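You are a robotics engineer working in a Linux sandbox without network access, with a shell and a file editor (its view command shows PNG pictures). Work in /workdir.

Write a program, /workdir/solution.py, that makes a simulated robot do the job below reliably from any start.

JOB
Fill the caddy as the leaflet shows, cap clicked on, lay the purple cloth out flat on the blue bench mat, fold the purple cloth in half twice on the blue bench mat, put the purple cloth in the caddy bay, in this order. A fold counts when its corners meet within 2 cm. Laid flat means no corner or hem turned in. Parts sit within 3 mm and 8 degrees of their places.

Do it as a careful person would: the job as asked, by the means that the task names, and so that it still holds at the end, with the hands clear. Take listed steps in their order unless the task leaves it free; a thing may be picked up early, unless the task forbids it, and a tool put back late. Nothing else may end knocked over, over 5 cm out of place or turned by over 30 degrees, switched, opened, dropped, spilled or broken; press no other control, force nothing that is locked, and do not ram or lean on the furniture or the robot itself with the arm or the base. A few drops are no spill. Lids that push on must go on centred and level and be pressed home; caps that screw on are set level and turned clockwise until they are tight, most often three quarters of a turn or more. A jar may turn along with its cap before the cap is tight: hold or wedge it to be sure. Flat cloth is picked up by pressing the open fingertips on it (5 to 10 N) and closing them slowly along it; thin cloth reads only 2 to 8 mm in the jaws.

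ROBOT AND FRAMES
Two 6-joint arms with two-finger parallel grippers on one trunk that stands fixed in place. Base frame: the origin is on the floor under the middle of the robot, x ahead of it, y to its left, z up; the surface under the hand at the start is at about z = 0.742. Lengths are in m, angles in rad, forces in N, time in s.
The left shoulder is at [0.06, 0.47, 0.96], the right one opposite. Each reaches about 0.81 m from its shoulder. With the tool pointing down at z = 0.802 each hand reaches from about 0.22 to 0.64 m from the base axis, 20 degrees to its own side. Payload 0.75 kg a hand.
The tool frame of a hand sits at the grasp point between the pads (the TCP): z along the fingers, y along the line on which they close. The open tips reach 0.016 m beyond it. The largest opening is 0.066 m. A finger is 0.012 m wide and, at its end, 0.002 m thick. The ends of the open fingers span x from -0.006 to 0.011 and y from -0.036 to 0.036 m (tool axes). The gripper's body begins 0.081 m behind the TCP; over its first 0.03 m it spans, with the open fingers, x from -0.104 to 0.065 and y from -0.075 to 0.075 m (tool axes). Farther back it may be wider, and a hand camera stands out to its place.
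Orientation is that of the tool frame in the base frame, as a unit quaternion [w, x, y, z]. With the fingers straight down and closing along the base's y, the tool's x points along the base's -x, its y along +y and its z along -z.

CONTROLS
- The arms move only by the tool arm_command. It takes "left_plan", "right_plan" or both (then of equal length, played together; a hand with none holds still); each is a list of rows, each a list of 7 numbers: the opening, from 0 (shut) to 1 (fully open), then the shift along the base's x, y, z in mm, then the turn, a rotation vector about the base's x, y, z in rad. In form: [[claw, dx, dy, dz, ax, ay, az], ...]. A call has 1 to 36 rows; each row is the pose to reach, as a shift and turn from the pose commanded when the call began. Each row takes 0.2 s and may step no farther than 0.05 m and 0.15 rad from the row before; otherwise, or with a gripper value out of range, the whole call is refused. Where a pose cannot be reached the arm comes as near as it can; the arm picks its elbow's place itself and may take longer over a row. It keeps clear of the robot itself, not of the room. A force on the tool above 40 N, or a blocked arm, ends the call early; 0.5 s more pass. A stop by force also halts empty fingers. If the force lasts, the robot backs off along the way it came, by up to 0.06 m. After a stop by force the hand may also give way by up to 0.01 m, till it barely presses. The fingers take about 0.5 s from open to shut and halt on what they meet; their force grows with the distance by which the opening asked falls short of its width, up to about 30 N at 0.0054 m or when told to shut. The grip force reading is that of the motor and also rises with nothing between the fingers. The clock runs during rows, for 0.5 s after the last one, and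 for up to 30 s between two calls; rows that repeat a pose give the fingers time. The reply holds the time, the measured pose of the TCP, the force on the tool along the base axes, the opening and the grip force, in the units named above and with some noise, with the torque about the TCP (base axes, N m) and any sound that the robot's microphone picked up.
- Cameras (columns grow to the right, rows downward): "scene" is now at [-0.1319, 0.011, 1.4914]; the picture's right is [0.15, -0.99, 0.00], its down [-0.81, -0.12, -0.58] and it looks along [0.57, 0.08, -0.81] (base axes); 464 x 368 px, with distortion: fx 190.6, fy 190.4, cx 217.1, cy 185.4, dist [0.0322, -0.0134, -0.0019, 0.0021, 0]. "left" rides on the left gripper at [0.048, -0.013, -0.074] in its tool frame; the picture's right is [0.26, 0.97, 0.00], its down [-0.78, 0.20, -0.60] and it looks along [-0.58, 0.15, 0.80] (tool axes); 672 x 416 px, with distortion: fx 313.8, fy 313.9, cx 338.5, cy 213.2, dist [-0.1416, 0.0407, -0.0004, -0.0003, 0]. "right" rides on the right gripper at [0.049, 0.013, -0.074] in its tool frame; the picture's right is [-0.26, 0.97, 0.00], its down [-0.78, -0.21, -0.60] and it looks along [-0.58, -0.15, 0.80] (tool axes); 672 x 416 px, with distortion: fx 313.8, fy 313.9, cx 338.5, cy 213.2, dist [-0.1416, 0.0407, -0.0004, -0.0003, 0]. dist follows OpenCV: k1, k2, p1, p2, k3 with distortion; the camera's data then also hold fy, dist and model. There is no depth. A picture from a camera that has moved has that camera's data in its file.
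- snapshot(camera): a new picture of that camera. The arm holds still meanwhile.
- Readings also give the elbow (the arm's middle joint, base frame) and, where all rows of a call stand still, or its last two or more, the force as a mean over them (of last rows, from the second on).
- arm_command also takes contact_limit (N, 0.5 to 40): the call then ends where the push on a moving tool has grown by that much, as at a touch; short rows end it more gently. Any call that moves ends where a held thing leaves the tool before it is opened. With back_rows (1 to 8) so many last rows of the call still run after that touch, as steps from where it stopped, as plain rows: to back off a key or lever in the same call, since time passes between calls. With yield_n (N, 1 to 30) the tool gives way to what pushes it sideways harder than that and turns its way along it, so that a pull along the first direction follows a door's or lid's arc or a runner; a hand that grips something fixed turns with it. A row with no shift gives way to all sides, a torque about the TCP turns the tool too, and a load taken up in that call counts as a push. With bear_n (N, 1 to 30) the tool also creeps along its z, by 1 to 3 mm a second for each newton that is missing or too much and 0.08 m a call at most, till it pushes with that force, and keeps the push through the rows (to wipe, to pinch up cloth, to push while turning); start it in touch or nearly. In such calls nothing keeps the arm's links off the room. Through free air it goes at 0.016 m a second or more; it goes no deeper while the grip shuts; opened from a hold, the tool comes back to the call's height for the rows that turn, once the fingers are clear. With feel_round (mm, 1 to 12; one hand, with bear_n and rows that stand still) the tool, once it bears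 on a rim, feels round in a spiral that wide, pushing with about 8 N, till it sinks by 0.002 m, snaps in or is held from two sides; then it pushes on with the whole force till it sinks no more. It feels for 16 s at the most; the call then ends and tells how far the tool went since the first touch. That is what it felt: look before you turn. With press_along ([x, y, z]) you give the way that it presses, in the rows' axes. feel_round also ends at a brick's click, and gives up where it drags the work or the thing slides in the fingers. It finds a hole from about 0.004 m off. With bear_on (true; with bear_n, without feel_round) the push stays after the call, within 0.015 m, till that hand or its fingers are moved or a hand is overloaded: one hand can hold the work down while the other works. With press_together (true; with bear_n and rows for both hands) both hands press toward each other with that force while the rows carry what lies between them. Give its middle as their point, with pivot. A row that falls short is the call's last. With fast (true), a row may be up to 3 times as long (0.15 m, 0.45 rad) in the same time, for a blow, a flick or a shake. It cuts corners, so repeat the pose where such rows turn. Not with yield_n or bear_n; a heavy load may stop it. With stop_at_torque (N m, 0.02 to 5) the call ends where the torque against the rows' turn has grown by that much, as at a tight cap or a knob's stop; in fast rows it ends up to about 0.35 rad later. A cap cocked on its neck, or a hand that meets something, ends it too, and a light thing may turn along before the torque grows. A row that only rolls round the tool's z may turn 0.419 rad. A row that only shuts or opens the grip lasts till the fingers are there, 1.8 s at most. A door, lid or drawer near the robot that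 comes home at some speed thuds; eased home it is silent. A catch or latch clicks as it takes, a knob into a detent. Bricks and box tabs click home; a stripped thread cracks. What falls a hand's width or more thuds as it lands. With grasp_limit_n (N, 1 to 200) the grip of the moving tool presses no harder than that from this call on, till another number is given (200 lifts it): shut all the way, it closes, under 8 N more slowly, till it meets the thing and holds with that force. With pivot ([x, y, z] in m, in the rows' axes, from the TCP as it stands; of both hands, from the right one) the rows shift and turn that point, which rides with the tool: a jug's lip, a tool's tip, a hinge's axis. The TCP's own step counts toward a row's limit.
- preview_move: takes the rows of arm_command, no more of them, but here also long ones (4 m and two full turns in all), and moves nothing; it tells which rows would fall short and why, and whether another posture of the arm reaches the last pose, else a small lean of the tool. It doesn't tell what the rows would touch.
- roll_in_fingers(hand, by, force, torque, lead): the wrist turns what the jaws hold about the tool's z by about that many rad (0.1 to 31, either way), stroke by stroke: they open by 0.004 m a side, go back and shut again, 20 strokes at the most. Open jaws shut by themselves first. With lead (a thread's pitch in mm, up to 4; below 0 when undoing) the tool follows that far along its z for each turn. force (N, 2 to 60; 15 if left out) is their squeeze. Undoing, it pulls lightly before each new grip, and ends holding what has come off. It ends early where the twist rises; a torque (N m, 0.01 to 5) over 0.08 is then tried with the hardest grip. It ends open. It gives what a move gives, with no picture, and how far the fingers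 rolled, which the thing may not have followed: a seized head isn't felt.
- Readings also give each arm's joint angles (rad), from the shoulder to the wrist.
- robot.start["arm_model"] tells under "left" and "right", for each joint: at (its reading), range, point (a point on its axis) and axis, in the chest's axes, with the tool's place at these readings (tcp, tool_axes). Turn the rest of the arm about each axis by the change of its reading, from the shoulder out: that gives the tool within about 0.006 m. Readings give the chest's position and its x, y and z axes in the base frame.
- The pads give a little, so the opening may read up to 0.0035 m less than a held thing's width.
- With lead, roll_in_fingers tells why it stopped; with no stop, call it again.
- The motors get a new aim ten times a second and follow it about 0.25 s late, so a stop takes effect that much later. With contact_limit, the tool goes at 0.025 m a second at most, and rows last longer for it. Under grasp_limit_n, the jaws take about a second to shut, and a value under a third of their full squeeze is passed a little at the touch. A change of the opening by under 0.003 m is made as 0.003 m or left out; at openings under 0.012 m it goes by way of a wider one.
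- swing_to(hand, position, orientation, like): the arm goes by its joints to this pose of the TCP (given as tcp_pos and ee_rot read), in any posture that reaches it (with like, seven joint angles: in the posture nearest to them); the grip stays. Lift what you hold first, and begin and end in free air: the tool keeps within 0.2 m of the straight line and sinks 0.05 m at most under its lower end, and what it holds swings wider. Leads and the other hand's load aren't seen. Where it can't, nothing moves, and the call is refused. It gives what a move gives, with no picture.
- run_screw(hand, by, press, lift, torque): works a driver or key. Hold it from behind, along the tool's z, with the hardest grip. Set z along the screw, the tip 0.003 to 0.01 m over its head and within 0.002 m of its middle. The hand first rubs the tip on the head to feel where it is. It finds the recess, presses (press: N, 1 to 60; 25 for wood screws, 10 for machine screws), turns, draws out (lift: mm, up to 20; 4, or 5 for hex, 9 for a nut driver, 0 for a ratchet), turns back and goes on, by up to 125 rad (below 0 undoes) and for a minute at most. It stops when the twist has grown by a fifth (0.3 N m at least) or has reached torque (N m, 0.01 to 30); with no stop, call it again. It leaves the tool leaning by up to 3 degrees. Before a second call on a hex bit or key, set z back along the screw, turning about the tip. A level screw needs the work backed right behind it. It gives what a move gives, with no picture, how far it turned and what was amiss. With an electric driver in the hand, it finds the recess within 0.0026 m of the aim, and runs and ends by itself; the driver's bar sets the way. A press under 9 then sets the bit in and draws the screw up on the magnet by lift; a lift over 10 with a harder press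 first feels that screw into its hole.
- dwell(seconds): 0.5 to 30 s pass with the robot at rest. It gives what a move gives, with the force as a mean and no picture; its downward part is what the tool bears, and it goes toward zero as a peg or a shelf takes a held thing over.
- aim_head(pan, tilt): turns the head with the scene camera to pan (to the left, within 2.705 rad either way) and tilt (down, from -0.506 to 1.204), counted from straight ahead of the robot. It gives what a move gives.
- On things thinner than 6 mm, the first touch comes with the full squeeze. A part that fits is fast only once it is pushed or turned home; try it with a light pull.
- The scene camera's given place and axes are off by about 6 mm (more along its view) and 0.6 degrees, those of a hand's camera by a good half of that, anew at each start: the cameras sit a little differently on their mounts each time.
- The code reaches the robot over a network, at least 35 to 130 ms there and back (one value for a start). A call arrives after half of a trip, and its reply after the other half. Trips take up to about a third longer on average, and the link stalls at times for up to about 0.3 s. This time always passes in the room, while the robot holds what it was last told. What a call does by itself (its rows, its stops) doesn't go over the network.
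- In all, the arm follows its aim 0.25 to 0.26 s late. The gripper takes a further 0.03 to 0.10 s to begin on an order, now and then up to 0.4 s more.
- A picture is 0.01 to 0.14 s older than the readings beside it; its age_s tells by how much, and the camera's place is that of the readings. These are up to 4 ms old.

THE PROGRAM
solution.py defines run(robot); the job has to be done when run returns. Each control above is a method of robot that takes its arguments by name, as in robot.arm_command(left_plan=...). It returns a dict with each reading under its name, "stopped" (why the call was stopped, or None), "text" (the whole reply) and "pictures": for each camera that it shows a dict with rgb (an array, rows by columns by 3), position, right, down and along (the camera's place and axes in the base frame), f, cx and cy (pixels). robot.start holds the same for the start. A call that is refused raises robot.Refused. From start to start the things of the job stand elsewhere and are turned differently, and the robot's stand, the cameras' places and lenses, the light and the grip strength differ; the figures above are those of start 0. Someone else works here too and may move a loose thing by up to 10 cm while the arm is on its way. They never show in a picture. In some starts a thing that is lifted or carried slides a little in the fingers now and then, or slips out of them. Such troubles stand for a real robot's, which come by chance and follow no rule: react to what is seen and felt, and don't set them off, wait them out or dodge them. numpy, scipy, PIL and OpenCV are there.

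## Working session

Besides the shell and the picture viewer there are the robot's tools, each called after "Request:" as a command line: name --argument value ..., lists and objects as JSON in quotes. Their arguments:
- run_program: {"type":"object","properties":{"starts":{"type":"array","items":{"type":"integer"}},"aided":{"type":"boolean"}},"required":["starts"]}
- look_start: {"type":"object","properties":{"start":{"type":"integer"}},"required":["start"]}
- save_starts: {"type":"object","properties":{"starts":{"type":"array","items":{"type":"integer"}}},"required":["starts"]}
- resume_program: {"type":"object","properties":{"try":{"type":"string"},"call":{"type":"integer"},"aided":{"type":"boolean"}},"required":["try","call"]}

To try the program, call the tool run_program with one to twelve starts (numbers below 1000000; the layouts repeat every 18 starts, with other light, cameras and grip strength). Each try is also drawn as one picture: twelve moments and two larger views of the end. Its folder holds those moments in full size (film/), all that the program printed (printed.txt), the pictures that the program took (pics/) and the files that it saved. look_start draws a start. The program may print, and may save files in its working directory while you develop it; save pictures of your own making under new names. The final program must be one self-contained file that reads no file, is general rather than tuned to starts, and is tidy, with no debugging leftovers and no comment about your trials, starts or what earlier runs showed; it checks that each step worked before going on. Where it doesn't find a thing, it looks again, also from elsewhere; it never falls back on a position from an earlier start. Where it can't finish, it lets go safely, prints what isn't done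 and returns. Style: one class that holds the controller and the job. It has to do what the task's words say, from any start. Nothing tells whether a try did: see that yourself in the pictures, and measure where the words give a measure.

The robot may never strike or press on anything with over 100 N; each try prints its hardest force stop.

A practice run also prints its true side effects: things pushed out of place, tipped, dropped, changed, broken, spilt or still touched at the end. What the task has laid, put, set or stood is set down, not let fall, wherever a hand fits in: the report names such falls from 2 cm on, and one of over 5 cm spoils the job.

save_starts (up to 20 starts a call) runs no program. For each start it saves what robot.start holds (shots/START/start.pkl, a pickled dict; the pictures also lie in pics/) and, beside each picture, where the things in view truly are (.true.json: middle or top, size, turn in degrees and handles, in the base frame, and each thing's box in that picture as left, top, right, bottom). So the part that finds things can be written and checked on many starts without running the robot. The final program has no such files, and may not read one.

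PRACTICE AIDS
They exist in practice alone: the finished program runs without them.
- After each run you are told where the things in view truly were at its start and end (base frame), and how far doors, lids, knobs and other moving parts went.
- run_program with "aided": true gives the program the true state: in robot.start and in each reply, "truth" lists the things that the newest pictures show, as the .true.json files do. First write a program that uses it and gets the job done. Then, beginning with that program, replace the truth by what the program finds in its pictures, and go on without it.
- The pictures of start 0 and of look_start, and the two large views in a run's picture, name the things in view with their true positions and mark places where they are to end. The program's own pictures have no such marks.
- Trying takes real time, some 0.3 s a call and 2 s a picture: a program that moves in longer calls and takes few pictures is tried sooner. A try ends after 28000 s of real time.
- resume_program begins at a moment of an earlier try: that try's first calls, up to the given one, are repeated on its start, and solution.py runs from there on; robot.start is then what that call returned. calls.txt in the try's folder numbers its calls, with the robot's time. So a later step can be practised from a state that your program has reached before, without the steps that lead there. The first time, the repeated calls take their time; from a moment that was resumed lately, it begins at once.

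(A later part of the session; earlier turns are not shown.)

```bash
cd /workdir; cat src/60_cloth.py src/80_fold.py src/85_stow.py src/90_job.py
```

```text
    # ------------------------------------------------------------ seeing the cloth

    def survey_left(self):
        """Learn how the left arm truly stands."""
        mat = self.landmark("mat")
        sights = [(carry(mat, (-0.22, 0.3, 0)), (-0.6, -0.3)), (carry(mat, (-0.02, 0.3, 0)), (0.3, 0.6)),
                  (carry(mat, (-0.15, -0.05, 0)), (0.2, 0.5)), (self.landmark("caddy")[:3, 3], (-0.4, 0, 0.4))]
        self.park("right")
        self.calibrate("left", [self.viewpoint("left", ring(point, 0.1), swings) for point, swings in sights])

    def viewpoint(self, side, points, swings):
        """The pose from which the hand's camera sees most of these points on the bench, and steeply."""
        arm, points = self.arms[side], np.c_[points, np.full(len(points), BENCH)]
        lens = self.make_view(side, arm.first_picture)
        clear = cv2.erode(finger_mask(lens, arm.mount, OPENING, 4), np.ones((21, 21), np.uint8), borderValue=0)
        centre, options = (points.min(0) + points.max(0)) / 2, []
        for swing, lean, rise, height in product(swings, np.arange(-0.3, 0.85, 0.1), (0.1, 0.3), (0.27, 0.33, 0.39)):
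            camera = tool_pose((0, 0, 0), self.heading(side, centre) + swing, lean) @ arm.mount
            ray = camera[:3, :3] @ (0, -rise, 1)
            camera = frame(centre + ray * height / ray[2], camera[:3, :3])
            past_trunk = points[:, 0] + (camera[0, 3] - points[:, 0]) * (TRUNK_TOP - BENCH) / height > TRUNK_FRONT + 0.015
            shown = sample(clear, project(lens, points, camera)) * past_trunk
            options.append((shown.mean() - 0.4 * np.linalg.norm(ray[:2] / ray[2]), camera @ np.linalg.inv(arm.mount)))
        obstacles = self.obstacles(arm=OTHER[side])
        for _, pose in sorted(options, key=lambda option: -option[0]):
            if self.reaches(side, pose) and self.clearance(obstacles, hand_points(OPENING), [pose]) > 0.025:
                return pose
        raise Trouble("there is no way to look at the cloth")

    def view_cloth(self, side, centre):
        """Take pictures of the cloth from above until its whole outline is seen."""
        views, wanted = [], ring(centre, 0.16)
        self.park(OTHER[side])
        for swings in ((-0.7, -0.4), (0.4, 0.7), *[np.arange(-1.2, 1.3, 0.4)] * 2):
            self.travel(side, self.viewpoint(side, wanted, swings), grip=1.0)
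            views.append(self.look(side))
            outline = cloth_outline(views)
            if outline is None or (len(views) > 1 and outline.seen.mean() > 0.99):
                break
            unseen = outline.points[~outline.seen]
            wanted = np.vstack([outline.points[::8 if len(views) == 1 else 40], unseen, unseen + 0.03 * unit(unseen - outline.centre)])
        seen_cloth(self, views, outline)
        return outline

    def find_cloth(self):
        """The cloth's outline: looked for where it was last, then with the head, then all over the bench."""
        for place in (self.cloth, None, (0.35, 0.0), (0.4, 0.3), (0.4, -0.3)):
            if place is None:
                for side in SIDES:
                    self.park(side)
                glimpse = cloth_outline([self.snapshot("scene")], cell=0.003)
                place = glimpse and glimpse.centre
            outline = None if place is None else self.view_cloth("left" if place[1] > -0.12 else "right", np.array(place))
            if outline:
                self.cloth = outline.centre
                return outline
        raise Trouble("the cloth is nowhere to be seen")

    def close_up(self, side, place, reach=0.12):
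        """The cloth's outline round a place, from close by and as the arm's readings place it."""
        view = self.look(side)
        view.pose = self.tool(side) @ self.arms[side].mount
        outline = cloth_outline([view], place - reach, place + reach, 0.001)
        if outline is None or np.linalg.norm(outline.points[outline.seen] - place, axis=1).min(initial=1) > 0.025:
            raise Trouble("the cloth is not where it was")
        return outline

    def edge_near(self, side, place):
        """The point of the cloth's edge that is nearest to a place."""
        outline = self.close_up(side, place)
        points = outline.points[outline.seen]
        return points[np.argmin(np.linalg.norm(points - place, axis=1))]

    # ------------------------------------------------------------ handling the cloth

    def tips(self, side):
        return carry(self.tool(side), TIP)

    def touches(self, side, place, heading, stroke=(0, 0), gap=PINCH, flips=(0, 1)):
        """The ways to set the fingertips on a place, closing across a heading, and draw them along; the handiest first."""
        obstacles, points, found = self.obstacles(), hand_points(gap), []
        for flip, lean in product(flips, np.arange(-0.6, 0.65, 0.1)):
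            pose = hold_pose(above(place, 0.002), heading, flip, lean)
            way = [shifted(pose, lift) for lift in (UP * 0.07, UP * 0.004, (*stroke, 0.004), (*stroke, 0.07))]
            room = self.clearance(obstacles, points, way, 0.035) if self.reaches(side, *way) else 0
            if room > 0.003:
                cost = abs(lean - 0.1 * (-1) ** flip) + 0.15 * abs(posture(self.arms[side], pose)[5]) + 2 * ramp(room, 0.011, 0.003)
                found.append(SimpleNamespace(pose=pose, place=place, heading=heading, flip=flip, lean=lean, cost=cost))
        return sorted(found, key=lambda touch: touch.cost)

    def holds(self, side, point, heading, aim, count=40):
        """The ways to hold cloth at a point, first those where the fingers slant most nearly by a level vector."""
        obstacles, points, found = self.obstacles(), hand_points(0.01), []
        wanted = np.arcsin([bearing(heading)[:2] @ aim, cross(bearing(heading), aim)])
        for cost, lean, tilt in sorted((np.abs(slant - wanted) @ (1, 1.5), *slant)
                                       for slant in product(np.arange(-0.7, 0.75, 0.1), repeat=2)):
            pose = hold_pose(point, heading, self.arms[side].flip, lean, tilt)
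            if self.reaches(side, pose) and self.clearance(obstacles, points, [shifted(pose, UP * 0.01)]) > 0.012:
                found.append(SimpleNamespace(pose=pose, cost=cost))
                if len(found) == count:
                    break
        return found

    @staticmethod
    def handiest(options):
        """The handiest of each hand's ways that leave room between the hands."""
        points = hand_points(PINCH)
        for ways in sorted(product(*options.values()), key=lambda ways: sum(way.cost for way in ways)):
            hands = [carry(way.pose, points) for way in ways]
            if len(hands) == 1 or cKDTree(hands[0]).query(hands[1], distance_upper_bound=HAND_ROOM)[0].min() > HAND_ROOM:
                return dict(zip(options, ways))
        raise Trouble("the hands cannot get there")

    def between_hands(self, centre, height, yaw, half, lead=0.0):
        """The ways to hold cloth taut along a yaw, from left to right, with the fingers slanting to its left by lead."""
        along = bearing(yaw)[:2]
        return {side: self.holds(side, above(centre - sign * half * along, height), yaw + (sign < 0) * np.pi,
                                 0.15 * sign * along + lead * leftward(along)) for side, sign in zip(SIDES, (1, -1))}

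    def plan(self, stations):
        """Each hand's path through stations, from the ways to be at each."""
        stations = [self.handiest(options) for options in stations]
        return {side: [station[side].pose for station in stations] for side in stations[0]}

    def bring(self, paths, step=0.015, free=True):
        """Carry the cloth along paths, going on after a harmless stop, and check that the fingers still hold it."""
        for _ in range(3):
            done = self.move(paths, step, free=free)
            if min(self.gap(side) for side in paths) < 0.0008 or "force" in (self.reading["stopped"] or ""):
                break
            misses = np.max([[np.linalg.norm((self.tool(side) - pose)[:3, 3]) for pose in path] for side, path in paths.items()], 0)
            if done or misses[-1] < 0.015:
                return
            paths = {side: path[min(np.argmin(misses) + 1, len(path) - 1):] for side, path in paths.items()}
        raise Trouble("the cloth was not carried all the way")

    def hover(self, side, touch, gap=PINCH, height=0.06):
        self.arms[side].flip = touch.flip
        self.travel(side, shifted(touch.pose, UP * height), grip=gap / OPENING)

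    def bear(self, changes, grips=None, force=6, **options):
        """Keep the fingertips pressed down through rows of shifts and turns about them."""
        commands = {}
        for side, rows in changes.items():
            arm = self.arms[side]
            tips = chain(arm, arm.command)[0] @ frame(TIP)
            commands[side] = [joint_angles(arm, nudge(tips, row) @ frame(-TIP), arm.command)[0] for row in rows]
        return self.send(commands, grips, bear_n=force, press_along=[0, 0, -1], **options)

    def press(self, poses, force=6):
        """Set the fingertips down and press them on the cloth, each pair as level as its pose asks."""
        self.move({side: [shifted(pose, UP * 0.015)] for side, pose in poses.items()}, step=0.015)
        self.move({side: [shifted(pose, UP * -0.007)] for side, pose in poses.items()}, step=0.006, free=False)
        print('     down',[((self.tool(side)-pose)[:3,3]*1000).round(1) for side,pose in poses.items()])
        if max(np.linalg.norm((self.tool(side) - pose)[:3, 3]) for side, pose in poses.items()) > 0.02:
            raise Trouble("the fingers did not get down to the cloth")
        self.bear({side: np.zeros((4, 6)) for side in poses}, force=force)
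        for _ in range(3):
            errors = {side: self.tool(side)[2, 1] - pose[2, 1] for side, pose in poses.items() if self.gap(side) > 0.02}
            turns = {side: np.cross(UP, self.tool(side)[:3, 1]) * (error + 0.004 * np.sign(error))
                     for side, error in errors.items() if abs(error) > 0.007}
            if turns:
                self.bear({side: [np.r_[0, 0, 0, change]] * 3 for side, change in turns.items()}, force=force)

    def lift(self, sides, height=0.07):
        self.move({side: [shifted(self.tool(side), UP * height)] for side in sides}, step=0.015)

    def pinch(self, poses, force=6):
        """Press the open fingertips on the cloth, close them slowly along it and lift it a little."""
        self.press(poses, force)
        for _ in range(4):
            gaps = {side: self.gap(side) for side in poses}
            count = int(max(gaps.values()) / 0.0045) + 1
            grips = {side: np.r_[np.linspace(gap / OPENING, 0, count + 1)[1:], 0] for side, gap in gaps.items()}
            if self.bear({side: np.zeros((count + 1, 6)) for side in poses}, grips, force):
                break
        self.lift(poses, 0.03)
        print('    pinched',[self.gap(side) for side in poses])
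        if min(self.gap(side) for side in poses) < 0.001:
            raise Trouble("the pinch took no cloth")

    def scoop(self, side, touch, inward):
        """Pin the cloth with one fingertip, sweep its edge up against that with the other, and lift it; False if none is held."""
        tilt = 0.06 * np.sign(cross(bearing(touch.heading), inward))
        self.press({side: hold_pose(above(touch.place, 0.003), touch.heading, touch.flip, touch.lean, tilt)}, 7)
        inward = np.r_[inward, 0]

        def pin():
            return self.tips(side) @ inward + self.gap(side) / 2
        anchor, lead = pin(), 0.010
        for _ in range(12):
            gap = self.gap(side)
            gaps = gap - np.array([0, 1, 1, 1]) * (0.007 if gap > 0.0195 else gap)
            shifts = lead + (gap - gaps[-1]) * np.array([0, 0.4, 0.5, 0.5])
            done = self.bear({side: np.outer(shifts, np.r_[inward, 0, 0, 0])}, {side: gaps / OPENING}, 7)
            slip = anchor - pin()
            print('     pin',round(-slip*1000,1),self.gap(side))
            lead = slip * (1.2 if slip > 0 else 0.7) + 0.010 * (not done)
            if done and gaps[-1] == 0 and (self.reading[side + "_finger_force"] > 17 or self.gap(side) < 0.0005):
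                break
        self.go(side, shifted(self.tool(side), UP * 0.025 + inward * 0.008), step=0.015)
        print('    pinched scoop',self.gap(side))
        return self.gap(side) >= 0.001

    def scoop_layers(self, side, touch, inward, patch, setback):
        """Scoop up all layers at an edge; if one stays on a patch of the mat, set the others down farther in and say False."""
        if not self.scoop(side, touch, inward):
            return False
        self.bring({side: [shifted(self.tool(side), (*(0.025 * inward), 0.025))]})
        view = self.look(side)
        pixels = project(view, patch, self.tool(side) @ self.arms[side].mount)
        shown = sample(view.clear, pixels)
        stayed = shown @ sample(view.maps["purple"], pixels) / (shown.sum() + 1)
        print('ACT stayed',round(stayed,2),round(shown.mean(),2),self.gap(side),rel(self,side,range(4),inward))
        if stayed > 0.15:
            self.go(side, shifted(self.tool(side), above(touch.place + setback * inward, 0.008) - self.tips(side)), step=0.015)
            self.release([side])
            self.lift([side], 0.04)
        return stayed <= 0.15

    def release(self, sides, opening=0.45):
        self.send({side: [self.arms[side].command] * 4 for side in sides}, dict.fromkeys(sides, np.arange(1, 5) / 4 * opening))

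    def put_down(self):
        """Lower any cloth that the hands hold, clear of the trunk, let go of it and rise."""
        holding = [side for side in SIDES if 0.0008 < self.gap(side) < 0.016]
        if holding:
            x, _, z = np.min([self.tips(side) for side in holding], 0)
            shift = (np.clip(0.33 - x, 0, max(z - BENCH - 0.035, 0)), 0, min(BENCH + 0.035 - z, 0))
            self.move({side: [shifted(self.tool(side), shift)] for side in holding}, step=0.02, contact_limit=15)
            self.release(holding)
        low = [side for side in SIDES if self.tips(side)[2] < BENCH + 0.06]
        if low:
            self.lift(low)

    # ------------------------------------------------------------ folding

    def folding_place(self):
        """Where the cloth folded once suits both hands best: the near end of its open hem, and that hem's direction."""
        angle, x, y = (grid.ravel() for grid in np.meshgrid(
            np.arange(0.1, 1.3, 0.05), np.arange(0.2, 0.4, 0.005), np.arange(-0.2, 0.2, 0.005)))
        along, across = np.c_[np.sin(angle), np.cos(angle)], np.c_[np.cos(angle), -np.sin(angle)]

        def spot(far, wide):
            return np.c_[x, y] + (far * along + wide * across) * CLOTH / 2

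        def reach(side, far, wide):
            return np.linalg.norm(spot(far, wide) - self.arms[side].points[0][:2], axis=1)
        margins = [x - 0.245, 0.61 - reach("left", 0.1, 0.1), 0.69 - reach("left", 1.9, 0.95),
                   0.725 - reach("right", 1.85, 0.95), 0.67 - reach("right", 1.5, 0.85),
                   self.from_leaflet(spot(2, 1)) - 0.005, self.from_leaflet(spot(2.4, 0.5)),
                   np.linalg.norm(spot(0, 1.5) - self.parts["bottle"][:2, 3], axis=1) - 0.09]
        for far in (0, 1, 2):
            margins += [0.012 - outside(self.landmark("mat"), MAT_HALF, spot(far, wide)) for wide in (0, 1)]
            margins += [outside(self.landmark("caddy"), CADDY_HALF, spot(far / 2, 1)) - 0.025]
        best = np.argmin(np.exp(-np.array(margins) / 0.008).sum(0) + 0.5 * (angle - 0.9) ** 2)
        return spot(0, 0)[best], along[best]

    def aim_at_middle(self, side, touch, hem):
        """Go over a hem's middle and correct the touch by a close look at the hem and its ends."""
        middle, along = hem.mean(0), unit(hem[1] - hem[0])
        self.hover(side, touch, height=0.075)
        outline = self.close_up(side, middle, 0.19)
        offsets = outline.points[outline.seen] - middle
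        ends = [offsets[np.linalg.norm(offsets + middle - end, axis=1) < 0.04] @ along for end in hem]
        slide = (np.percentile(ends[0], 20) + np.percentile(ends[1], 80)) / 2 if min(map(len, ends)) > 25 else 0.0
        nearest = offsets[np.argmin(np.linalg.norm(offsets, axis=1))]
        print('ACT slide',round(slide*1000,1),[len(e) for e in ends])
        touch.pose = shifted(touch.pose, (*(nearest + (slide - nearest @ along) * along), 0))

    def fold_once(self, corners, near, along):
        """Lift the sheet by the middles of its side hems and lay it down doubled; the right hand keeps its hold."""
        hems = {"left": corners[:2], "right": corners[2:]}
        inward = {side: unit((hems[OTHER[side]] - hems[side]).sum(0)) for side in SIDES}
        touches = self.handiest({side: self.touches(side, hems[side].mean(0) + 0.014 * inward[side], heading_of(inward[side]), flips=[0])
                                 for side in SIDES})
        for side in SIDES:
            self.aim_at_middle(side, touches[side], hems[side])
        half = np.linalg.norm(carry(touches["left"].pose, TIP) - carry(touches["right"].pose, TIP)) / 2
        across, centre, yaw, end_yaw = -leftward(along), corners.mean(0), heading_of(inward["left"]), heading_of(-along)
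        end = near + CLOTH / 2 * along + (CLOTH / 2 - 0.012) * across
        stations = [self.between_hands(centre + share * (end - 0.185 * across - centre), 0.16 - 0.015 * share, yaw + share * (end_yaw - yaw), half)
                    for share in np.linspace(0, 1, 4)]
        stations += [self.between_hands(end - back * across, height, end_yaw, half, lead)
                     for back, height, lead in ((0.18, 0.135, 0), (0.11, 0.107, 0), (0.035, 0.04, -0.3), (0, 0.018, -0.3))]
        paths = self.plan(stations)
        self.pinch({side: touch.pose for side, touch in touches.items()})
        self.bring(paths)
        self.cloth = near + CLOTH / 2 * (along + across / 2)
        self.release(["left"])
        self.lift(["left"])

    def open_corner(self, outline, place, along, across):
        """The outermost corner of the layers near a place, whose hems run from it in these two directions."""
        points = outline.points[outline.seen & (np.linalg.norm(outline.points - place, axis=1) < 0.045)]
        if len(points) < 12:
            raise Trouble("a corner of the folded cloth is not in its place")
        return sum(direction * np.percentile(points @ direction, 8) for direction in (along, across))

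    def take_corners(self, near, along):
        """Scoop up both layers at their near corner; where the lower one stays, set the upper one back from it and try again."""
        across, heading = -leftward(along), heading_of(along)
        bite = INSET * across + (PINCH / 2 - OVERHANG) * along
        ways = self.handiest({"left": self.touches("left", near + bite, heading - np.pi / 2, PINCH / 2 * along),
                              "right": self.holds("right", self.tips("right"), heading - 0.3, -0.6 * across, 80)})
        self.bring({"right": [ways["right"].pose]})
        for _ in range(4):
            self.travel("left", shifted(ways["left"].pose, (*((0.02 - INSET) * across), 0.06)), grip=PINCH / OPENING); self.arms["left"].flip = ways["left"].flip
            near = self.open_corner(self.close_up("left", near), near, along, across)
            ways["left"].place = near + bite
            patch = lattice(above(near - 0.006 * across, 0.002), (*(0.036 * along), 0), (*(0.022 * across), 0), spacing=0.002)
            if self.scoop_layers("left", ways["left"], along, patch, 0.032):
                return
        raise Trouble("the lower layer's corner does not come up")

    def fold_again(self, near, along):
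        """Carry the near end of the doubled cloth over to its far end: its crease in the right hand, its corners in the left."""
        across, crease, views = -leftward(along), self.tips("right")[:2], []
        for corner in (near + CLOTH * along, near):
            self.travel("left", self.viewpoint("left", ring(corner, 0.06), np.arange(-1.2, 1.3, 0.4)), grip=1.0)
            views.append(self.look("left"))
        outline = cloth_outline(views)
        if outline is None:
            raise Trouble("the folded cloth is not to be seen")
        near, far = self.open_corner(outline, near, along, across), self.open_corner(outline, near + CLOTH * along, -along, across)
        length, along = np.linalg.norm(far - near), unit(far - near)
        across, heading = -leftward(along), heading_of(along)
        mism(self,f'half {length:.3f} {(crease[:2]-near)@across:.3f} {outline.area/CLOTH**2:.2f}')
        self.take_corners(near, along)
        start = self.tips("left")[:2]

        def over(*steps):
            ends = far + INSET * across - 0.033 * along, crease + along * ((far - crease) @ along - 0.025)
            return self.plan([{
                "left": self.holds("left", above(start + share * (ends[0] - start), height), heading - np.pi / 2,
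                                   0.3 * across - 0.64 * max(2 * share - 1, -0.2) * along),
                "right": self.holds("right", above(crease + share * (ends[1] - crease), height + 0.006),
                                    heading - np.pi * min(share + 0.04, 1), -0.45 * across, 80)} for share, height in steps])
        self.bring(over((0.3, 0.085), (0.5, 0.10)))
        try:
            far = self.open_corner(self.close_up("left", far), far, -along, across)
        except Trouble:
            print('ACT far corner unseen')
        self.bring(over((0.7, 0.08), (0.9, 0.04), (1, 0.018)))
        self.cloth = far + CLOTH / 4 * (across - along)
        self.release(SIDES, 0.3)
        self.move({side: [shifted(self.tool(side), UP * 0.02 - 0.04 * self.tool(side)[:3, 2])] for side in SIDES}, step=0.015)
        return far, along

    def press_corner(self, far, along):
        """Draw the shut fingers low over the packet's open corners, which lays down what the grip has bent up."""
        across = -leftward(along)

        def over(*steps):
            return self.plan([{"left": self.holds("left", above(far + 0.008 * across + beyond * along, height),
                                                  heading_of(along) - np.pi / 2, 0.1 * (across + along))} for beyond, height in steps])
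        self.move(over((-0.035, 0.06)), 0.015, {"left": PINCH / OPENING})
        mism(self,'released'); uv(self,along,across,far)
        far = self.open_corner(self.close_up("left", far), far, -along, across)
        self.move(over((-0.042, 0.03)), 0.01, {"left": 0.0})
        self.move(over((-0.038, 0.012), (-0.022, 0.011), (-0.008, 0.007)), 0.008)
        self.lift(["left"], 0.05)
        mism(self,'pressed'); uv(self,along,across,far)

    def find_packet(self, along):
        """The corners of the twice folded cloth, anticlockwise from its open one."""
        outline = self.find_cloth()
        corners = quadrangle(outline, heading_of(along))
        sides = np.linalg.norm(corners - np.roll(corners, 1, 0), axis=1)
        print('ACT packet',(sides*1000).round(),(cKDTree(outline.points).query(corners)[0]*1000).round())
        if np.abs(sides - CLOTH / 2 - 0.004).max() > 0.02 or outside(self.landmark("mat"), MAT_HALF, corners).max() > 0.015:
            raise Trouble("the cloth is not neatly folded")
        return corners

    # ------------------------------------------------------------ stowing

    def bay(self):
        """The frame of the middle of the caddy's bay."""
        return self.landmark("caddy") @ frame((BAY_MIDDLE, 0, 0))

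    def take_packet(self, along):
        """Scoop up the packet at the middle of its first crease; returns the hand's heading."""
        for gap in (0.038, 0.046, 0.054):
            corners = self.find_packet(along)
            along = unit(corners[3] - corners[2])
            middle, inward, heading = corners[2:].mean(0) - 0.008 * along, leftward(along), heading_of(along)
            touch = self.handiest({"right": self.touches("right", middle + (gap / 2 - OVERHANG) * inward, heading,
                                                         gap / 2 * inward, gap, [0])})["right"]
            self.park("left")
            self.hover("right", touch, gap)
            shift = (self.edge_near("right", middle) - middle) @ inward * inward
            touch.place = touch.place + shift
            patch = lattice(above(middle + shift + 0.044 * along, 0.002), (*(0.012 * inward), 0), (*(0.02 * along), 0), spacing=0.002)
            if self.scoop_layers("right", touch, inward, patch, 0.012):
                return heading
        raise Trouble("the packet does not come up whole")

    def stow(self, along):
        """Carry the packet over the rim, lay it into the bay and see that it lies within the walls."""
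        heading, bay = self.take_packet(along), self.bay()
        start, middle, (ahead, aside) = self.tips("right")[:2], bay[:2, 3], bay[:2, :2].T
        yaw, entry = heading_of(ahead), middle + 0.16 * aside
        stations = [self.holds("right", above(start + share * (entry - start), 0.13), heading + share * (yaw - heading), np.zeros(2))
                    for share in (0.05, 0.5, 1)]
        stations += [self.holds("right", above(middle + short * aside, height), yaw, trail * aside) for short, height, trail in
                     ((0.13, 0.095, 0.2), (0.08, 0.07, 0.45), (0.02, 0.055, 0.5), (-0.03, 0.035, 0.5), (-0.055, 0.02, 0.45))]
        self.cloth = middle
        self.bring(self.plan([{"right": ways} for ways in stations]))
        self.release(["right"], 0.3)
        self.go("right", shifted(self.tool("right"), UP * 0.03 - 0.06 * self.tool("right")[:3, 2]), step=0.015)
        outline = self.find_cloth()
        beyond = outside(self.bay(), (BAY_HALF, BAY_HALF), outline.points)
        mism(self,f'stowed {beyond.max():.3f} {outline.area/CLOTH**2:.2f}'); uv(self,ahead,aside,middle)
        if np.mean(beyond > 0.008) > 0.08 or outline.area < 0.2 * CLOTH ** 2:
            raise Trouble("the cloth does not lie folded in the bay")

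    # ------------------------------------------------------------ the job

    def put_cloth_away(self):
        """Lay the cloth flat, fold it twice and stow it; after a mishap, begin again with laying it flat."""
        for _ in range(1):
            corners = self.lay_flat()
            print('DONE flat',(np.linalg.norm(truec(self)-np.roll(truec(self),1,0),axis=1)*1000).round(),((truec(self)[:,2]-BENCH)*1000).round(),self.robot.truth['purple cloth'].get('lies_open'))
            try:
                near, along = self.folding_place()
                self.fold_once(corners, near, along)
                far, along = self.fold_again(near, along)
                self.press_corner(far, along)
                return self.stow(along)
            except Trouble as trouble:
                print('TROUBLE',trouble)
                self.put_down()
        raise Trouble("the cloth could not be folded and stowed")

    def withdraw(self):
        """Set down whatever the hands hold and take them clear."""
        if self.held:
            self.set_aside()
        self.put_down()
        for side in SIDES:
            self.park(side)

    def work(self):
        """Do the steps in their order; where one fails, let go and tell what is not done."""
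        steps = [("finding the things", self.survey)]
        steps += [(f"putting the {name} in its place", partial(self.fit_in, name)) for name in ("bottle", "cap", "tube", "brush")]
        steps += [("finding the cloth", self.survey_left), ("laying flat, folding and stowing the cloth", self.put_cloth_away)]
        try:
            while steps:
                steps[0][1]()
                steps.pop(0)
        except (Trouble, self.robot.Refused) as trouble:
            print(f"Not done: {'; '.join(label for label, _ in steps)} ({trouble})")
        try:
            self.withdraw()
        except (Trouble, self.robot.Refused) as trouble:
            print(f"Not done: taking the hands clear ({trouble})")


def run(robot):
    CaddyJob(robot).work()
```

```bash
cd /workdir; cat src/10_geom.py src/30_cloth_vision.py
```

```text
"""Fill the cleaning caddy, then spread the purple cloth, fold it twice and stow it."""
from functools import partial
from itertools import permutations, product
from types import SimpleNamespace

import cv2
import numpy as np
from scipy.ndimage import gaussian_filter1d, maximum_filter1d
from scipy.spatial import cKDTree
from scipy.spatial.transform import Rotation

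SIDES, OTHER = ("left", "right"), {"left": "right", "right": "left"}
UP = np.array([0.0, 0.0, 1.0])

# The bench and its things (m). The caddy's x axis points from its bay to its sockets.
BENCH = 0.742
MAT_HALF = np.array([0.29, 0.34])
CADDY_HALF = np.array([0.135, 0.100])
RIM_HEIGHT, DIVIDER_HEIGHT, FOAM_HEIGHT, FLOOR_HEIGHT = 0.030, 0.029, 0.0278, 0.004
FOAM_NEAR, FOAM_FAR, FOAM_SIDE = 0.0674, 0.1325, 0.0975
BAY_MIDDLE, BAY_HALF = -0.034, 0.097
SOCKETS = {"bottle": (0.1001, 0.060, 0.0157), "tube": (0.1001, 0.0, 0.0117), "brush": (0.1001, -0.060, 0.0087)}
PROFILES = {  # From the foot up: radius and height in mm, and the colour of the surface that begins there.
    "bottle": [(15, 0, "azure"), (15, 27.6, "light"), (15.4, 27.7, "light"), (15.4, 66, "azure"), (15, 66.1, "azure"),
               (15, 70.2, "azure"), (9.6, 74.4, "light"), (9.6, 86.5, "light"), (6, 86.8, "light"), (6, 98, "light")],
    "tube": [(11, 0, "light"), (11, 31.5, "light"), (11.4, 31.6, "light"), (11.4, 62.2, "light"), (11, 62.3, "light"),
             (11, 71.9, "green"), (12, 72, "green"), (12, 84, "green")],
    "brush": [(8, 0, "orange"), (8, 60, "orange"), (6.4, 65.8, "light"), (6.1, 76, "dark"), (9, 95.6, "dark"),
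              (7, 103, "dark")],
    "cap": [(12.5, 0, "light"), (12.5, 28, "light")],
}
GRIP_HEIGHTS = {"bottle": 0.053, "tube": 0.057, "brush": 0.053, "cap": 0.021}
MARKS = {"bottle": ("azure", 0.014), "tube": ("green", 0.078), "brush": ("orange", 0.03), "cap": ("light", 0.014)}
CAP_SEAT, STAND_OFF, TILT = 0.073, 0.075, 0.26
LEAFLET_HALF, LEAFLET_TOP, LEAFLET_FOOT = 0.21, np.array([0.134, 0.0, 0.265]), 0.193
CLOTH, STITCH = 0.295, 0.002
PINCH, OVERHANG, INSET = 0.044, 0.007, 0.02
PINCH_BITE, SCOOP_BITE = (PINCH / 2 + 0.008, 0.012), (PINCH / 2 - OVERHANG, 0.007)

# The robot.
JOINTS = [0, 1, 3, 4, 5, 6]
UPPER_ARM, FOREARM, HAND, ELBOW_CRANK = 0.3058, 0.300, 0.1996, 0.1955
EASY_RANGE = np.array([(-2.6, -1.5, 0.65, -2.2, 0.22, -2.85), (2.6, 1.15, 3.0, 2.2, 2.1, 2.85)])
DEAD_BAND = np.array([0.005, 0.013, 0.005, 0.002, 0.002, 0.003])
STIFFNESS = np.array([150.0, 260.0, 300.0, 80.0, 110.0, 40.0])
TRUNK_FRONT, TRUNK_TOP, HAND_ROOM = 0.158, 0.865, 0.026
OPENING, TIP = 0.066, np.array([0.003, 0.0, 0.016])
FINGER_EDGE = np.array([[13.1, 11.8, -8.0], [8.3, 0.5, 16.8], [-1.6, 0.1, 15.6], [-17.7, 4.4, -30.0]]) / 1000
FINGER_BULK = np.array([[8.3, 2.5, 16.8], [8.3, 0, 16.8], [-1.6, 0, 15.6], [-1.6, 2.5, 15.6], [-25, 6, -50],
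                        [16, 5, -50], [15, 19, -21], [15, 40, -30], [15, 50, -48], [-22, 50, -48]]) / 1000
ARM_ERRORS = np.r_[0.025, 0.02, 0.025, 0.06, 0.04, 0.06, 0.04, 0.05, 0.04, [0.0015] * 3, [0.004] * 3]
POSE_NOISE = np.r_[[0.0012] * 3, [0.004] * 3]


class Trouble(Exception):
    """A step could not be done."""


class Slipped(Trouble):
    """The held part has left the fingers."""


# ---------------------------------------------------------------- geometry

def unit(vectors):
    vectors = np.asarray(vectors, float)
    return vectors / np.maximum(np.linalg.norm(vectors, axis=-1, keepdims=True), 1e-12)


def cross(first, second):
    """The cross product of level vectors."""
    return first[..., 0] * second[..., 1] - first[..., 1] * second[..., 0]


def heading_of(vector):
    return np.arctan2(vector[1], vector[0])


def bearing(angles):
    """Level unit vectors at these headings."""
    angles = np.asarray(angles, float)
    return np.stack([np.cos(angles), np.sin(angles), 0 * angles], -1)


def turn(vector):
    """The rotation matrix of a rotation vector."""
    return cv2.Rodrigues(np.array(vector, float))[0]


def frame(position=(0, 0, 0), axes=np.eye(3)):
    pose = np.eye(4)
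    pose[:3, :3], pose[:3, 3] = axes, position
    return pose


def flat_frame(place):
    """The frame of a thing that stands on the bench at (x, y, yaw)."""
    return frame((place[0], place[1], BENCH), turn(UP * place[2]))


def carry(pose, points):
    return np.asarray(points, float) @ pose[:3, :3].T + pose[:3, 3]


def nudge(pose, change):
    """Shift a pose, and turn it about its own origin, both along the base's axes."""
    return frame(pose[:3, 3] + change[:3], turn(change[3:]) @ pose[:3, :3])


def shifted(pose, shift):
    return frame(pose[:3, 3] + shift, pose[:3, :3])


def difference(start, end):
    """The change that nudges one pose to another."""
    return np.r_[end[:3, 3] - start[:3, 3], Rotation.from_matrix(end[:3, :3] @ start[:3, :3].T).as_rotvec()]


def tool_pose(position, heading=0.0, lean=0.0, roll=0.0):
    """Fingers down and leaning out towards a heading, then rolled about their own axis."""
    return frame(position, turn(UP * heading) @ turn((0, -lean, 0)) @ turn(UP * roll) @ np.diag([-1.0, 1.0, -1.0]))


def slopes(function, at, step=1e-5):
    """A function's value, and its derivatives along the last axis."""
    value = function(at)
    return value, np.stack([(function(at + step * axis) - value) / step for axis in np.eye(len(at))], -1)


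def chain(arm, angles):
    """The tool's pose and the arm's Jacobian at these joint angles."""
    pose, points, axes = np.eye(4), [], []
    for point, axis, angle in zip(arm.points, arm.axes, angles - arm.home):
        points.append(carry(pose, point))
        axes.append(pose[:3, :3] @ axis)
        swing = turn(axis * angle)
        pose = pose @ frame(point - swing @ point, swing)
    pose = pose @ arm.home_pose
    return pose, np.vstack([np.cross(axes, pose[:3, 3] - np.array(points)).T, np.transpose(axes)])


def bent_chain(arm, angles, errors):
    """The tool's pose with the joints' offsets, their sag under the arm's weight and the hand's own offset."""
    true_angles = angles + errors[:6]
    true_angles[[1, 2, 4]] -= errors[6:9] * chain(arm, angles)[1][2, [1, 2, 4]]
    pose, jacobian = chain(arm, true_angles)
    return pose @ nudge(np.eye(4), errors[9:]), jacobian


def joint_angles(arm, pose, guess, errors=np.zeros(15)):
    """The angles that bring the tool nearest to a pose, and by how much they miss it."""
    angles = np.array(guess, float)
    for _ in range(40):
        reached, jacobian = bent_chain(arm, angles, errors)
        miss = difference(reached, pose)
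        if np.abs(miss).max() < 2e-5:
            break
        step = np.linalg.solve(jacobian.T @ jacobian + 1e-4 * np.eye(6), jacobian.T @ miss)
        angles = np.clip(angles + step * min(1.0, 0.3 / max(np.abs(step).max(), 1e-9)), *arm.limits.T)
    return angles, np.linalg.norm(miss[:3]) + 0.1 * np.linalg.norm(miss[3:])


def posture(arm, pose):
    """The joint angles of a pose, with the elbow up and the wrist bent down."""
    x, y, z = pose[:3, 3] - HAND * pose[:3, 2] - arm.points[1]
    bend = np.arccos(np.clip((x * x + y * y + z * z - UPPER_ARM ** 2 - FOREARM ** 2) / (2 * UPPER_ARM * FOREARM), -1, 1))
    upper = np.arctan2(np.hypot(x, y), z) - np.arctan2(FOREARM * np.sin(bend), UPPER_ARM + FOREARM * np.cos(bend))
    wrist = (turn(UP * np.arctan2(y, x)) @ turn((0, upper + bend, 0))).T @ pose[:3, :3]
    mirror = np.sign(arm.axes[0, 2])
    return np.array([mirror * np.arctan2(y, x), upper - ELBOW_CRANK, bend + ELBOW_CRANK,
                     mirror * np.arctan2(wrist[1, 2], wrist[0, 2]), np.arccos(np.clip(wrist[2, 2], -1, 1)),
                     mirror * np.arctan2(wrist[2, 1], -wrist[2, 0])])


def lattice(corner, *sides, spacing=0.01):
    """Points that fill a line, a parallelogram or a block, from one corner and the sides that meet there."""
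    points = np.array([corner], float)
    for side in np.array(sides, float):
        steps = np.linspace(0, 1, int(np.linalg.norm(side) / spacing) + 2)
        points = (points[:, None] + steps[:, None] * side).reshape(-1, 3)
    return points


def hand_points(gap):
    """Points on the fingers, their rail, the wrist and the two camera mounts, in the tool's frame."""
    blocks = [((-0.028, 0.028), max(0.063, gap / 2 + 0.044), (-0.105, -0.075)), ((-0.104, -0.04), 0.023, (-0.13, -0.083)),
              ((0.04, 0.065), 0.025, (-0.09, -0.066)), ((-0.025, 0.025), 0.025, (-0.2, -0.12))]
    pieces = [lattice((x[0], -y, z[0]), (x[1] - x[0], 0, 0), (0, 2 * y, 0), (0, 0, z[1] - z[0]), spacing=0.019) for x, y, z in blocks]
    for share in np.linspace(0, 1, 11):
        section = lattice((-0.004 - 0.026 * share, gap / 2, 0.016 - 0.097 * share), (0.013 + 0.035 * share, 0, 0),
                          (0, 0.003 + 0.04 * share, 0), spacing=0.016)
        pieces += [section, section * (1, -1, 1)]
    return np.vstack(pieces)


def trunk_points():
    """Points on the front of the trunk's top."""
    return lattice((TRUNK_FRONT + 0.01, -0.6, TRUNK_TOP), (-0.1, 0, 0), (0, 1.2, 0), spacing=0.05)


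def leaflet_points():
    """Points on the leaflet's easel, in the frame of its lower front edge."""
    corner, across = np.array([0, -LEAFLET_HALF, 0]), np.array([0, 2 * LEAFLET_HALF, 0])
    back = LEAFLET_TOP - (LEAFLET_FOOT, 0, 0)
    ends = [lattice(corner + end + share * LEAFLET_TOP, ((1 - share) * LEAFLET_FOOT, 0, 0))
            for end in (0, across) for share in np.linspace(0, 1, 27)]
    return np.vstack([lattice(corner, across, LEAFLET_TOP), lattice(corner + (LEAFLET_FOOT, 0, 0), across, back), *ends])


def caddy_walls():
    """Points on each of the caddy's four walls and on its divider."""
    ends = [side[:2] for side in rectangle_sides(0.001 - CADDY_HALF, CADDY_HALF - 0.001)]
    ends.append(np.array([(FOAM_NEAR - 0.002, -FOAM_SIDE), (FOAM_NEAR - 0.002, FOAM_SIDE)]))
    return [lattice((*start, RIM_HEIGHT), (*(end - start), 0), -UP * RIM_HEIGHT, spacing=0.006) for start, end in ends]


def caddy_points():
    """Points on the caddy's walls and its foam block."""
    foam = lattice((FOAM_NEAR, -FOAM_SIDE, FOAM_HEIGHT), (FOAM_FAR - FOAM_NEAR, 0, 0), (0, 2 * FOAM_SIDE, 0))
    return np.vstack([*caddy_walls(), foam])


def profile_of(name):
    """A part's radii, heights and colours."""
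    radii, heights, colours = zip(*PROFILES[name])
    return np.array(radii) / 1000, np.array(heights) / 1000, colours


def part_points(name):
    """Points on a part's surface."""
    radii, heights, _ = profile_of(name)
    levels = np.r_[heights, np.arange(0, heights[-1], 0.008)]
    rings = np.interp(levels, heights, radii)[:, None, None] * bearing(np.arange(12) * np.pi / 6)
    return (rings + levels[:, None, None] * UP).reshape(-1, 3)


def opening_for(name):
    """How far the fingers open to go over a part."""
    return 2 * profile_of(name)[0][0] + 0.024


def squared(in_hand):
    """A part's frame in the hand, turned about its axis so that its y runs from pad to pad."""
    up = in_hand[:3, 2]
    across = unit(np.array([0, 1, 0]) - up[1] * up)
    return frame(in_hand[:3, 3], np.c_[np.cross(across, up), across, up])


def centred(in_hand):
    """A part's frame in the hand once the pads have pushed it into their middle."""
    return squared(frame(in_hand[:3, 3] * (1, 0, 1), np.outer(unit(in_hand[:3, 2] * (1, 0, 1)), UP)))


def pose_to_hold(in_hand, foot, heading, tilt=0.0):
    """The tool's pose, at a heading, that holds a part with its foot at a point, upright or tilted back."""
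    return frame(foot, turn(UP * heading) @ turn((0, -tilt, 0))) @ np.linalg.inv(squared(in_hand))


def rectangle_sides(low, high):
    """A rectangle's sides, anticlockwise, with their outward normals."""
    corners = np.array([high, (low[0], high[1]), low, (high[0], low[1])])
    return zip(corners, np.roll(corners, -1, 0), np.array([(0, 1), (-1, 0), (0, -1), (1, 0)]))


def hold_pose(point, heading, flip, lean, tilt=0.0):
    """The tool's pose with the fingertips at a point, closing across a heading, leaning along it and tilted to its left."""
    slanted = turn(UP * heading) @ turn((tilt, 0, 0))
    return frame(point, slanted) @ tool_pose((0, 0, 0), 0, lean, flip * np.pi) @ frame(-TIP)


def leftward(vector):
    """A level vector turned a quarter turn to the left."""
    return np.array([-vector[1], vector[0]])


def above(place, height):
    """The point at a height over a place on the bench."""
    return np.array([place[0], place[1], BENCH + height])


def ring(centre, radius):
    """Places on the bench all round a centre."""
    return np.asarray(centre)[:2] + radius * bearing(np.arange(24) * np.pi / 12)[:, :2]


def outside(pose, half, places):
    """How far places lie outside a rectangle on the bench; below zero inside it."""
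    beyond = np.abs((places - pose[:2, 3]) @ pose[:2, :2]) - half
    return np.linalg.norm(np.maximum(beyond, 0), axis=-1) + np.minimum(beyond.max(-1), 0)


PARKED = {"left": tool_pose((0.3, 0.48, 1.01)), "right": tool_pose((0.3, -0.5, 1.01))}



def cloth_outline(views, low=(0.08, -0.6), high=(0.76, 0.7), cell=0.0015):
    """The cloth's outline on the bench, anticlockwise in even steps, and where the pictures confirm it."""
    grid = ground_grid(low, high, cell, BENCH + 0.002)
    cloth, bare = 0.0, 0.0
    for view in views:
        pixels = project(view, grid)
        weight = sample(view.clear, pixels) * (0.3 / np.linalg.norm(grid - view.pose[:3, 3], axis=-1)) ** 3
        purple = sample(view.maps["purple"], pixels)
        cloth = cloth + weight * purple
        bare = bare + weight * (1 - purple) * sample(np.maximum(view.maps["mat"], view.maps["light"]), pixels)
    mask = (cloth > 1.2 * bare + 0.01).astype(np.uint8)
    contours = cv2.findContours(cv2.morphologyEx(mask, cv2.MORPH_OPEN, np.ones((3, 3), np.uint8)),
                                cv2.RETR_EXTERNAL, cv2.CHAIN_APPROX_NONE)[0]
    contour = max(contours, key=cv2.contourArea, default=None)
    if contour is None or cv2.contourArea(contour) * cell ** 2 < 0.001:
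        return None
    points = gaussian_filter1d(contour[:, 0, ::-1] * cell + low, 1.0, axis=0, mode="wrap")
    lengths = np.r_[0, np.cumsum(np.linalg.norm(np.roll(points, -1, 0) - points, axis=1))]
    points = np.transpose([np.interp(np.arange(0, lengths[-1], STITCH), lengths[:-1], values, period=lengths[-1])
                           for values in points.T])
    along = unit(np.roll(points, -2, 0) - np.roll(points, 2, 0))
    outward = np.c_[along[:, 1], -along[:, 0]]
    seen = sample(bare.astype(np.float32), ((points + 0.005 * outward - low) / cell)[:, ::-1]) > 0.01
    return SimpleNamespace(points=points + cell / 2 * outward, seen=seen, shadow=shadow_beside(views, points, outward),
                           area=cv2.contourArea(contour) * cell ** 2,
                           centre=np.argwhere(cv2.drawContours(0 * mask, [contour], 0, 1, -1)).mean(0) * cell + low)


def shadow_beside(views, points, outward):
    """How much darker the bench is just outside an outline: little by a thin hem, more by a thick fold."""
    probes = points[:, None] + outward[:, None] * np.array([0.005, 0.008, 0.021, 0.026])[:, None]
    pixels = [project(view, np.dstack([probes, np.full(probes.shape[:2], BENCH)])) for view in views]
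    shown = np.array([sample(view.clear, at).min(1) > 0.99 for view, at in zip(views, pixels)])
    drops = np.array([np.log(sample(view.rgb, at).sum(-1) + 20) @ (-0.5, -0.5, 0.5, 0.5) for view, at in zip(views, pixels)])
    return np.sum(np.clip(drops, -0.1, 0.4) * shown, 0) / np.maximum(shown.sum(0), 1)


def cloth_corners(outline):
    """The points of an outline that may be corners, best first, each with its hems' directions and straight lengths."""
    points, count = outline.points, len(outline.points)
    ahead, behind = unit(np.roll(points, -6, 0) - points), unit(np.roll(points, 6, 0) - points)
    bend = np.pi - np.arctan2(cross(ahead, behind), np.sum(ahead * behind, 1)) % (2 * np.pi)
    corners = []
    for index in np.flatnonzero((bend > 0.8) & (bend == maximum_filter1d(bend, 11, mode="wrap"))):
        hems, runs, anchors = [], [], []
        for way in (1, -1):
            stretch = points[(index + way * np.arange(2, count // 2)) % count]
            seen = np.cumprod(outline.seen[(index + way * np.arange(2, count // 2)) % count])
            run = 6
            while run < seen.sum() and np.abs(cross(stretch[:run] - stretch[0], unit(stretch[run] - stretch[0]))).max() < 0.0025:
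                run += 1
            near = stretch[:min(run - 1, 20)]
            direction = np.linalg.svd(near - near.mean(0))[2][0]
            hems.append(direction * np.sign(direction @ (near[-1] - near[0])))
            runs.append((run + 2) * STITCH * seen[5])
            anchors.append(near.mean(0))
        angle = np.arctan2(cross(*hems), hems[0] @ hems[1])
        if not 0.35 < angle < 2.3:
            continue
        point = anchors[0] + hems[0] * cross(anchors[1] - anchors[0], hems[1]) / cross(*hems)
        blunt = np.linalg.norm(point - points[index])
        score = (np.exp(-((angle - np.pi / 2) / 0.3) ** 2 / 2) * ramp(blunt, 0.012, 0.003)
                 * np.prod(0.3 + 0.7 * ramp(np.array(runs), 0.015, 0.06)))
        corners.append(SimpleNamespace(point=point if blunt < 0.005 else points[index], index=index, hems=np.array(hems),
                                       runs=np.array(runs), angle=angle, score=score, inward=unit(hems[0] + hems[1])))
    return sorted(corners, key=lambda corner: -corner.score)

def cloth_hems(outline):
    """Pairs of corners, anticlockwise, that may be the ends of one hem, best first."""
    hems, count = [], len(outline.points)
    for first, second in permutations(cloth_corners(outline), 2):
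        stretch = (first.index + np.arange((second.index - first.index) % count)) % count
        length, along = np.linalg.norm(second.point - first.point), unit(second.point - first.point)
        bow = np.abs(cross(outline.points[stretch] - first.point, along)).max()
        score = ((first.score * second.score) ** 0.25 * ramp(length, 0.15, 0.27) * ramp(length, 0.33, 0.3)
                 * ramp(bow, 0.11, 0.03) * np.exp(-10 * max(outline.shadow[stretch].mean(), 0)))
        hems.append(SimpleNamespace(ends=(first, second), length=length, along=along, bow=bow, score=score))
    return sorted(hems, key=lambda hem: -hem.score)


def quadrangle(outline, heading=0.0):
    """The corners of the four straight sides that fit an outline best, anticlockwise from the far left one along a heading."""
    yaw = heading + (np.radians(cv2.minAreaRect(outline.points.astype(np.float32))[2] + 45) - heading) % (np.pi / 2) - np.pi / 4
    tips = np.argmax(outline.points @ bearing(yaw + np.pi / 4 + np.arange(4) * np.pi / 2)[:, :2].T, 0)
    lines = []
    for start, end in zip(tips, np.roll(tips, -1)):
        side = np.roll(outline.points, -start, 0)[:(end - start) % len(outline.points) + 1]
        lines.append(cv2.fitLine(side.astype(np.float32), cv2.DIST_L1, 0, 1e-5, 1e-4).reshape(2, 2).astype(float))
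    return np.array([anchor + along * cross(last_anchor - anchor, last) / (cross(along, last) + 1e-9)
                     for (along, anchor), (last, last_anchor) in zip(lines, np.roll(lines, 1, 0))])


def lies_flat(outline, corners, curl):
    """Whether an outline is the cloth's full square, with no corner or hem turned in."""
    sides = np.linalg.norm(corners - np.roll(corners, 1, 0), axis=1)
    blunt = cKDTree(outline.points).query(corners)[0]
    print('FLAT?',(sides*1000).round(),(blunt*1000).round(1))
    return outline.area > 0.96 * CLOTH ** 2 and outline.seen.mean() > 0.9 and sides.min() > CLOTH - 0.009 and blunt.max() < curl
```

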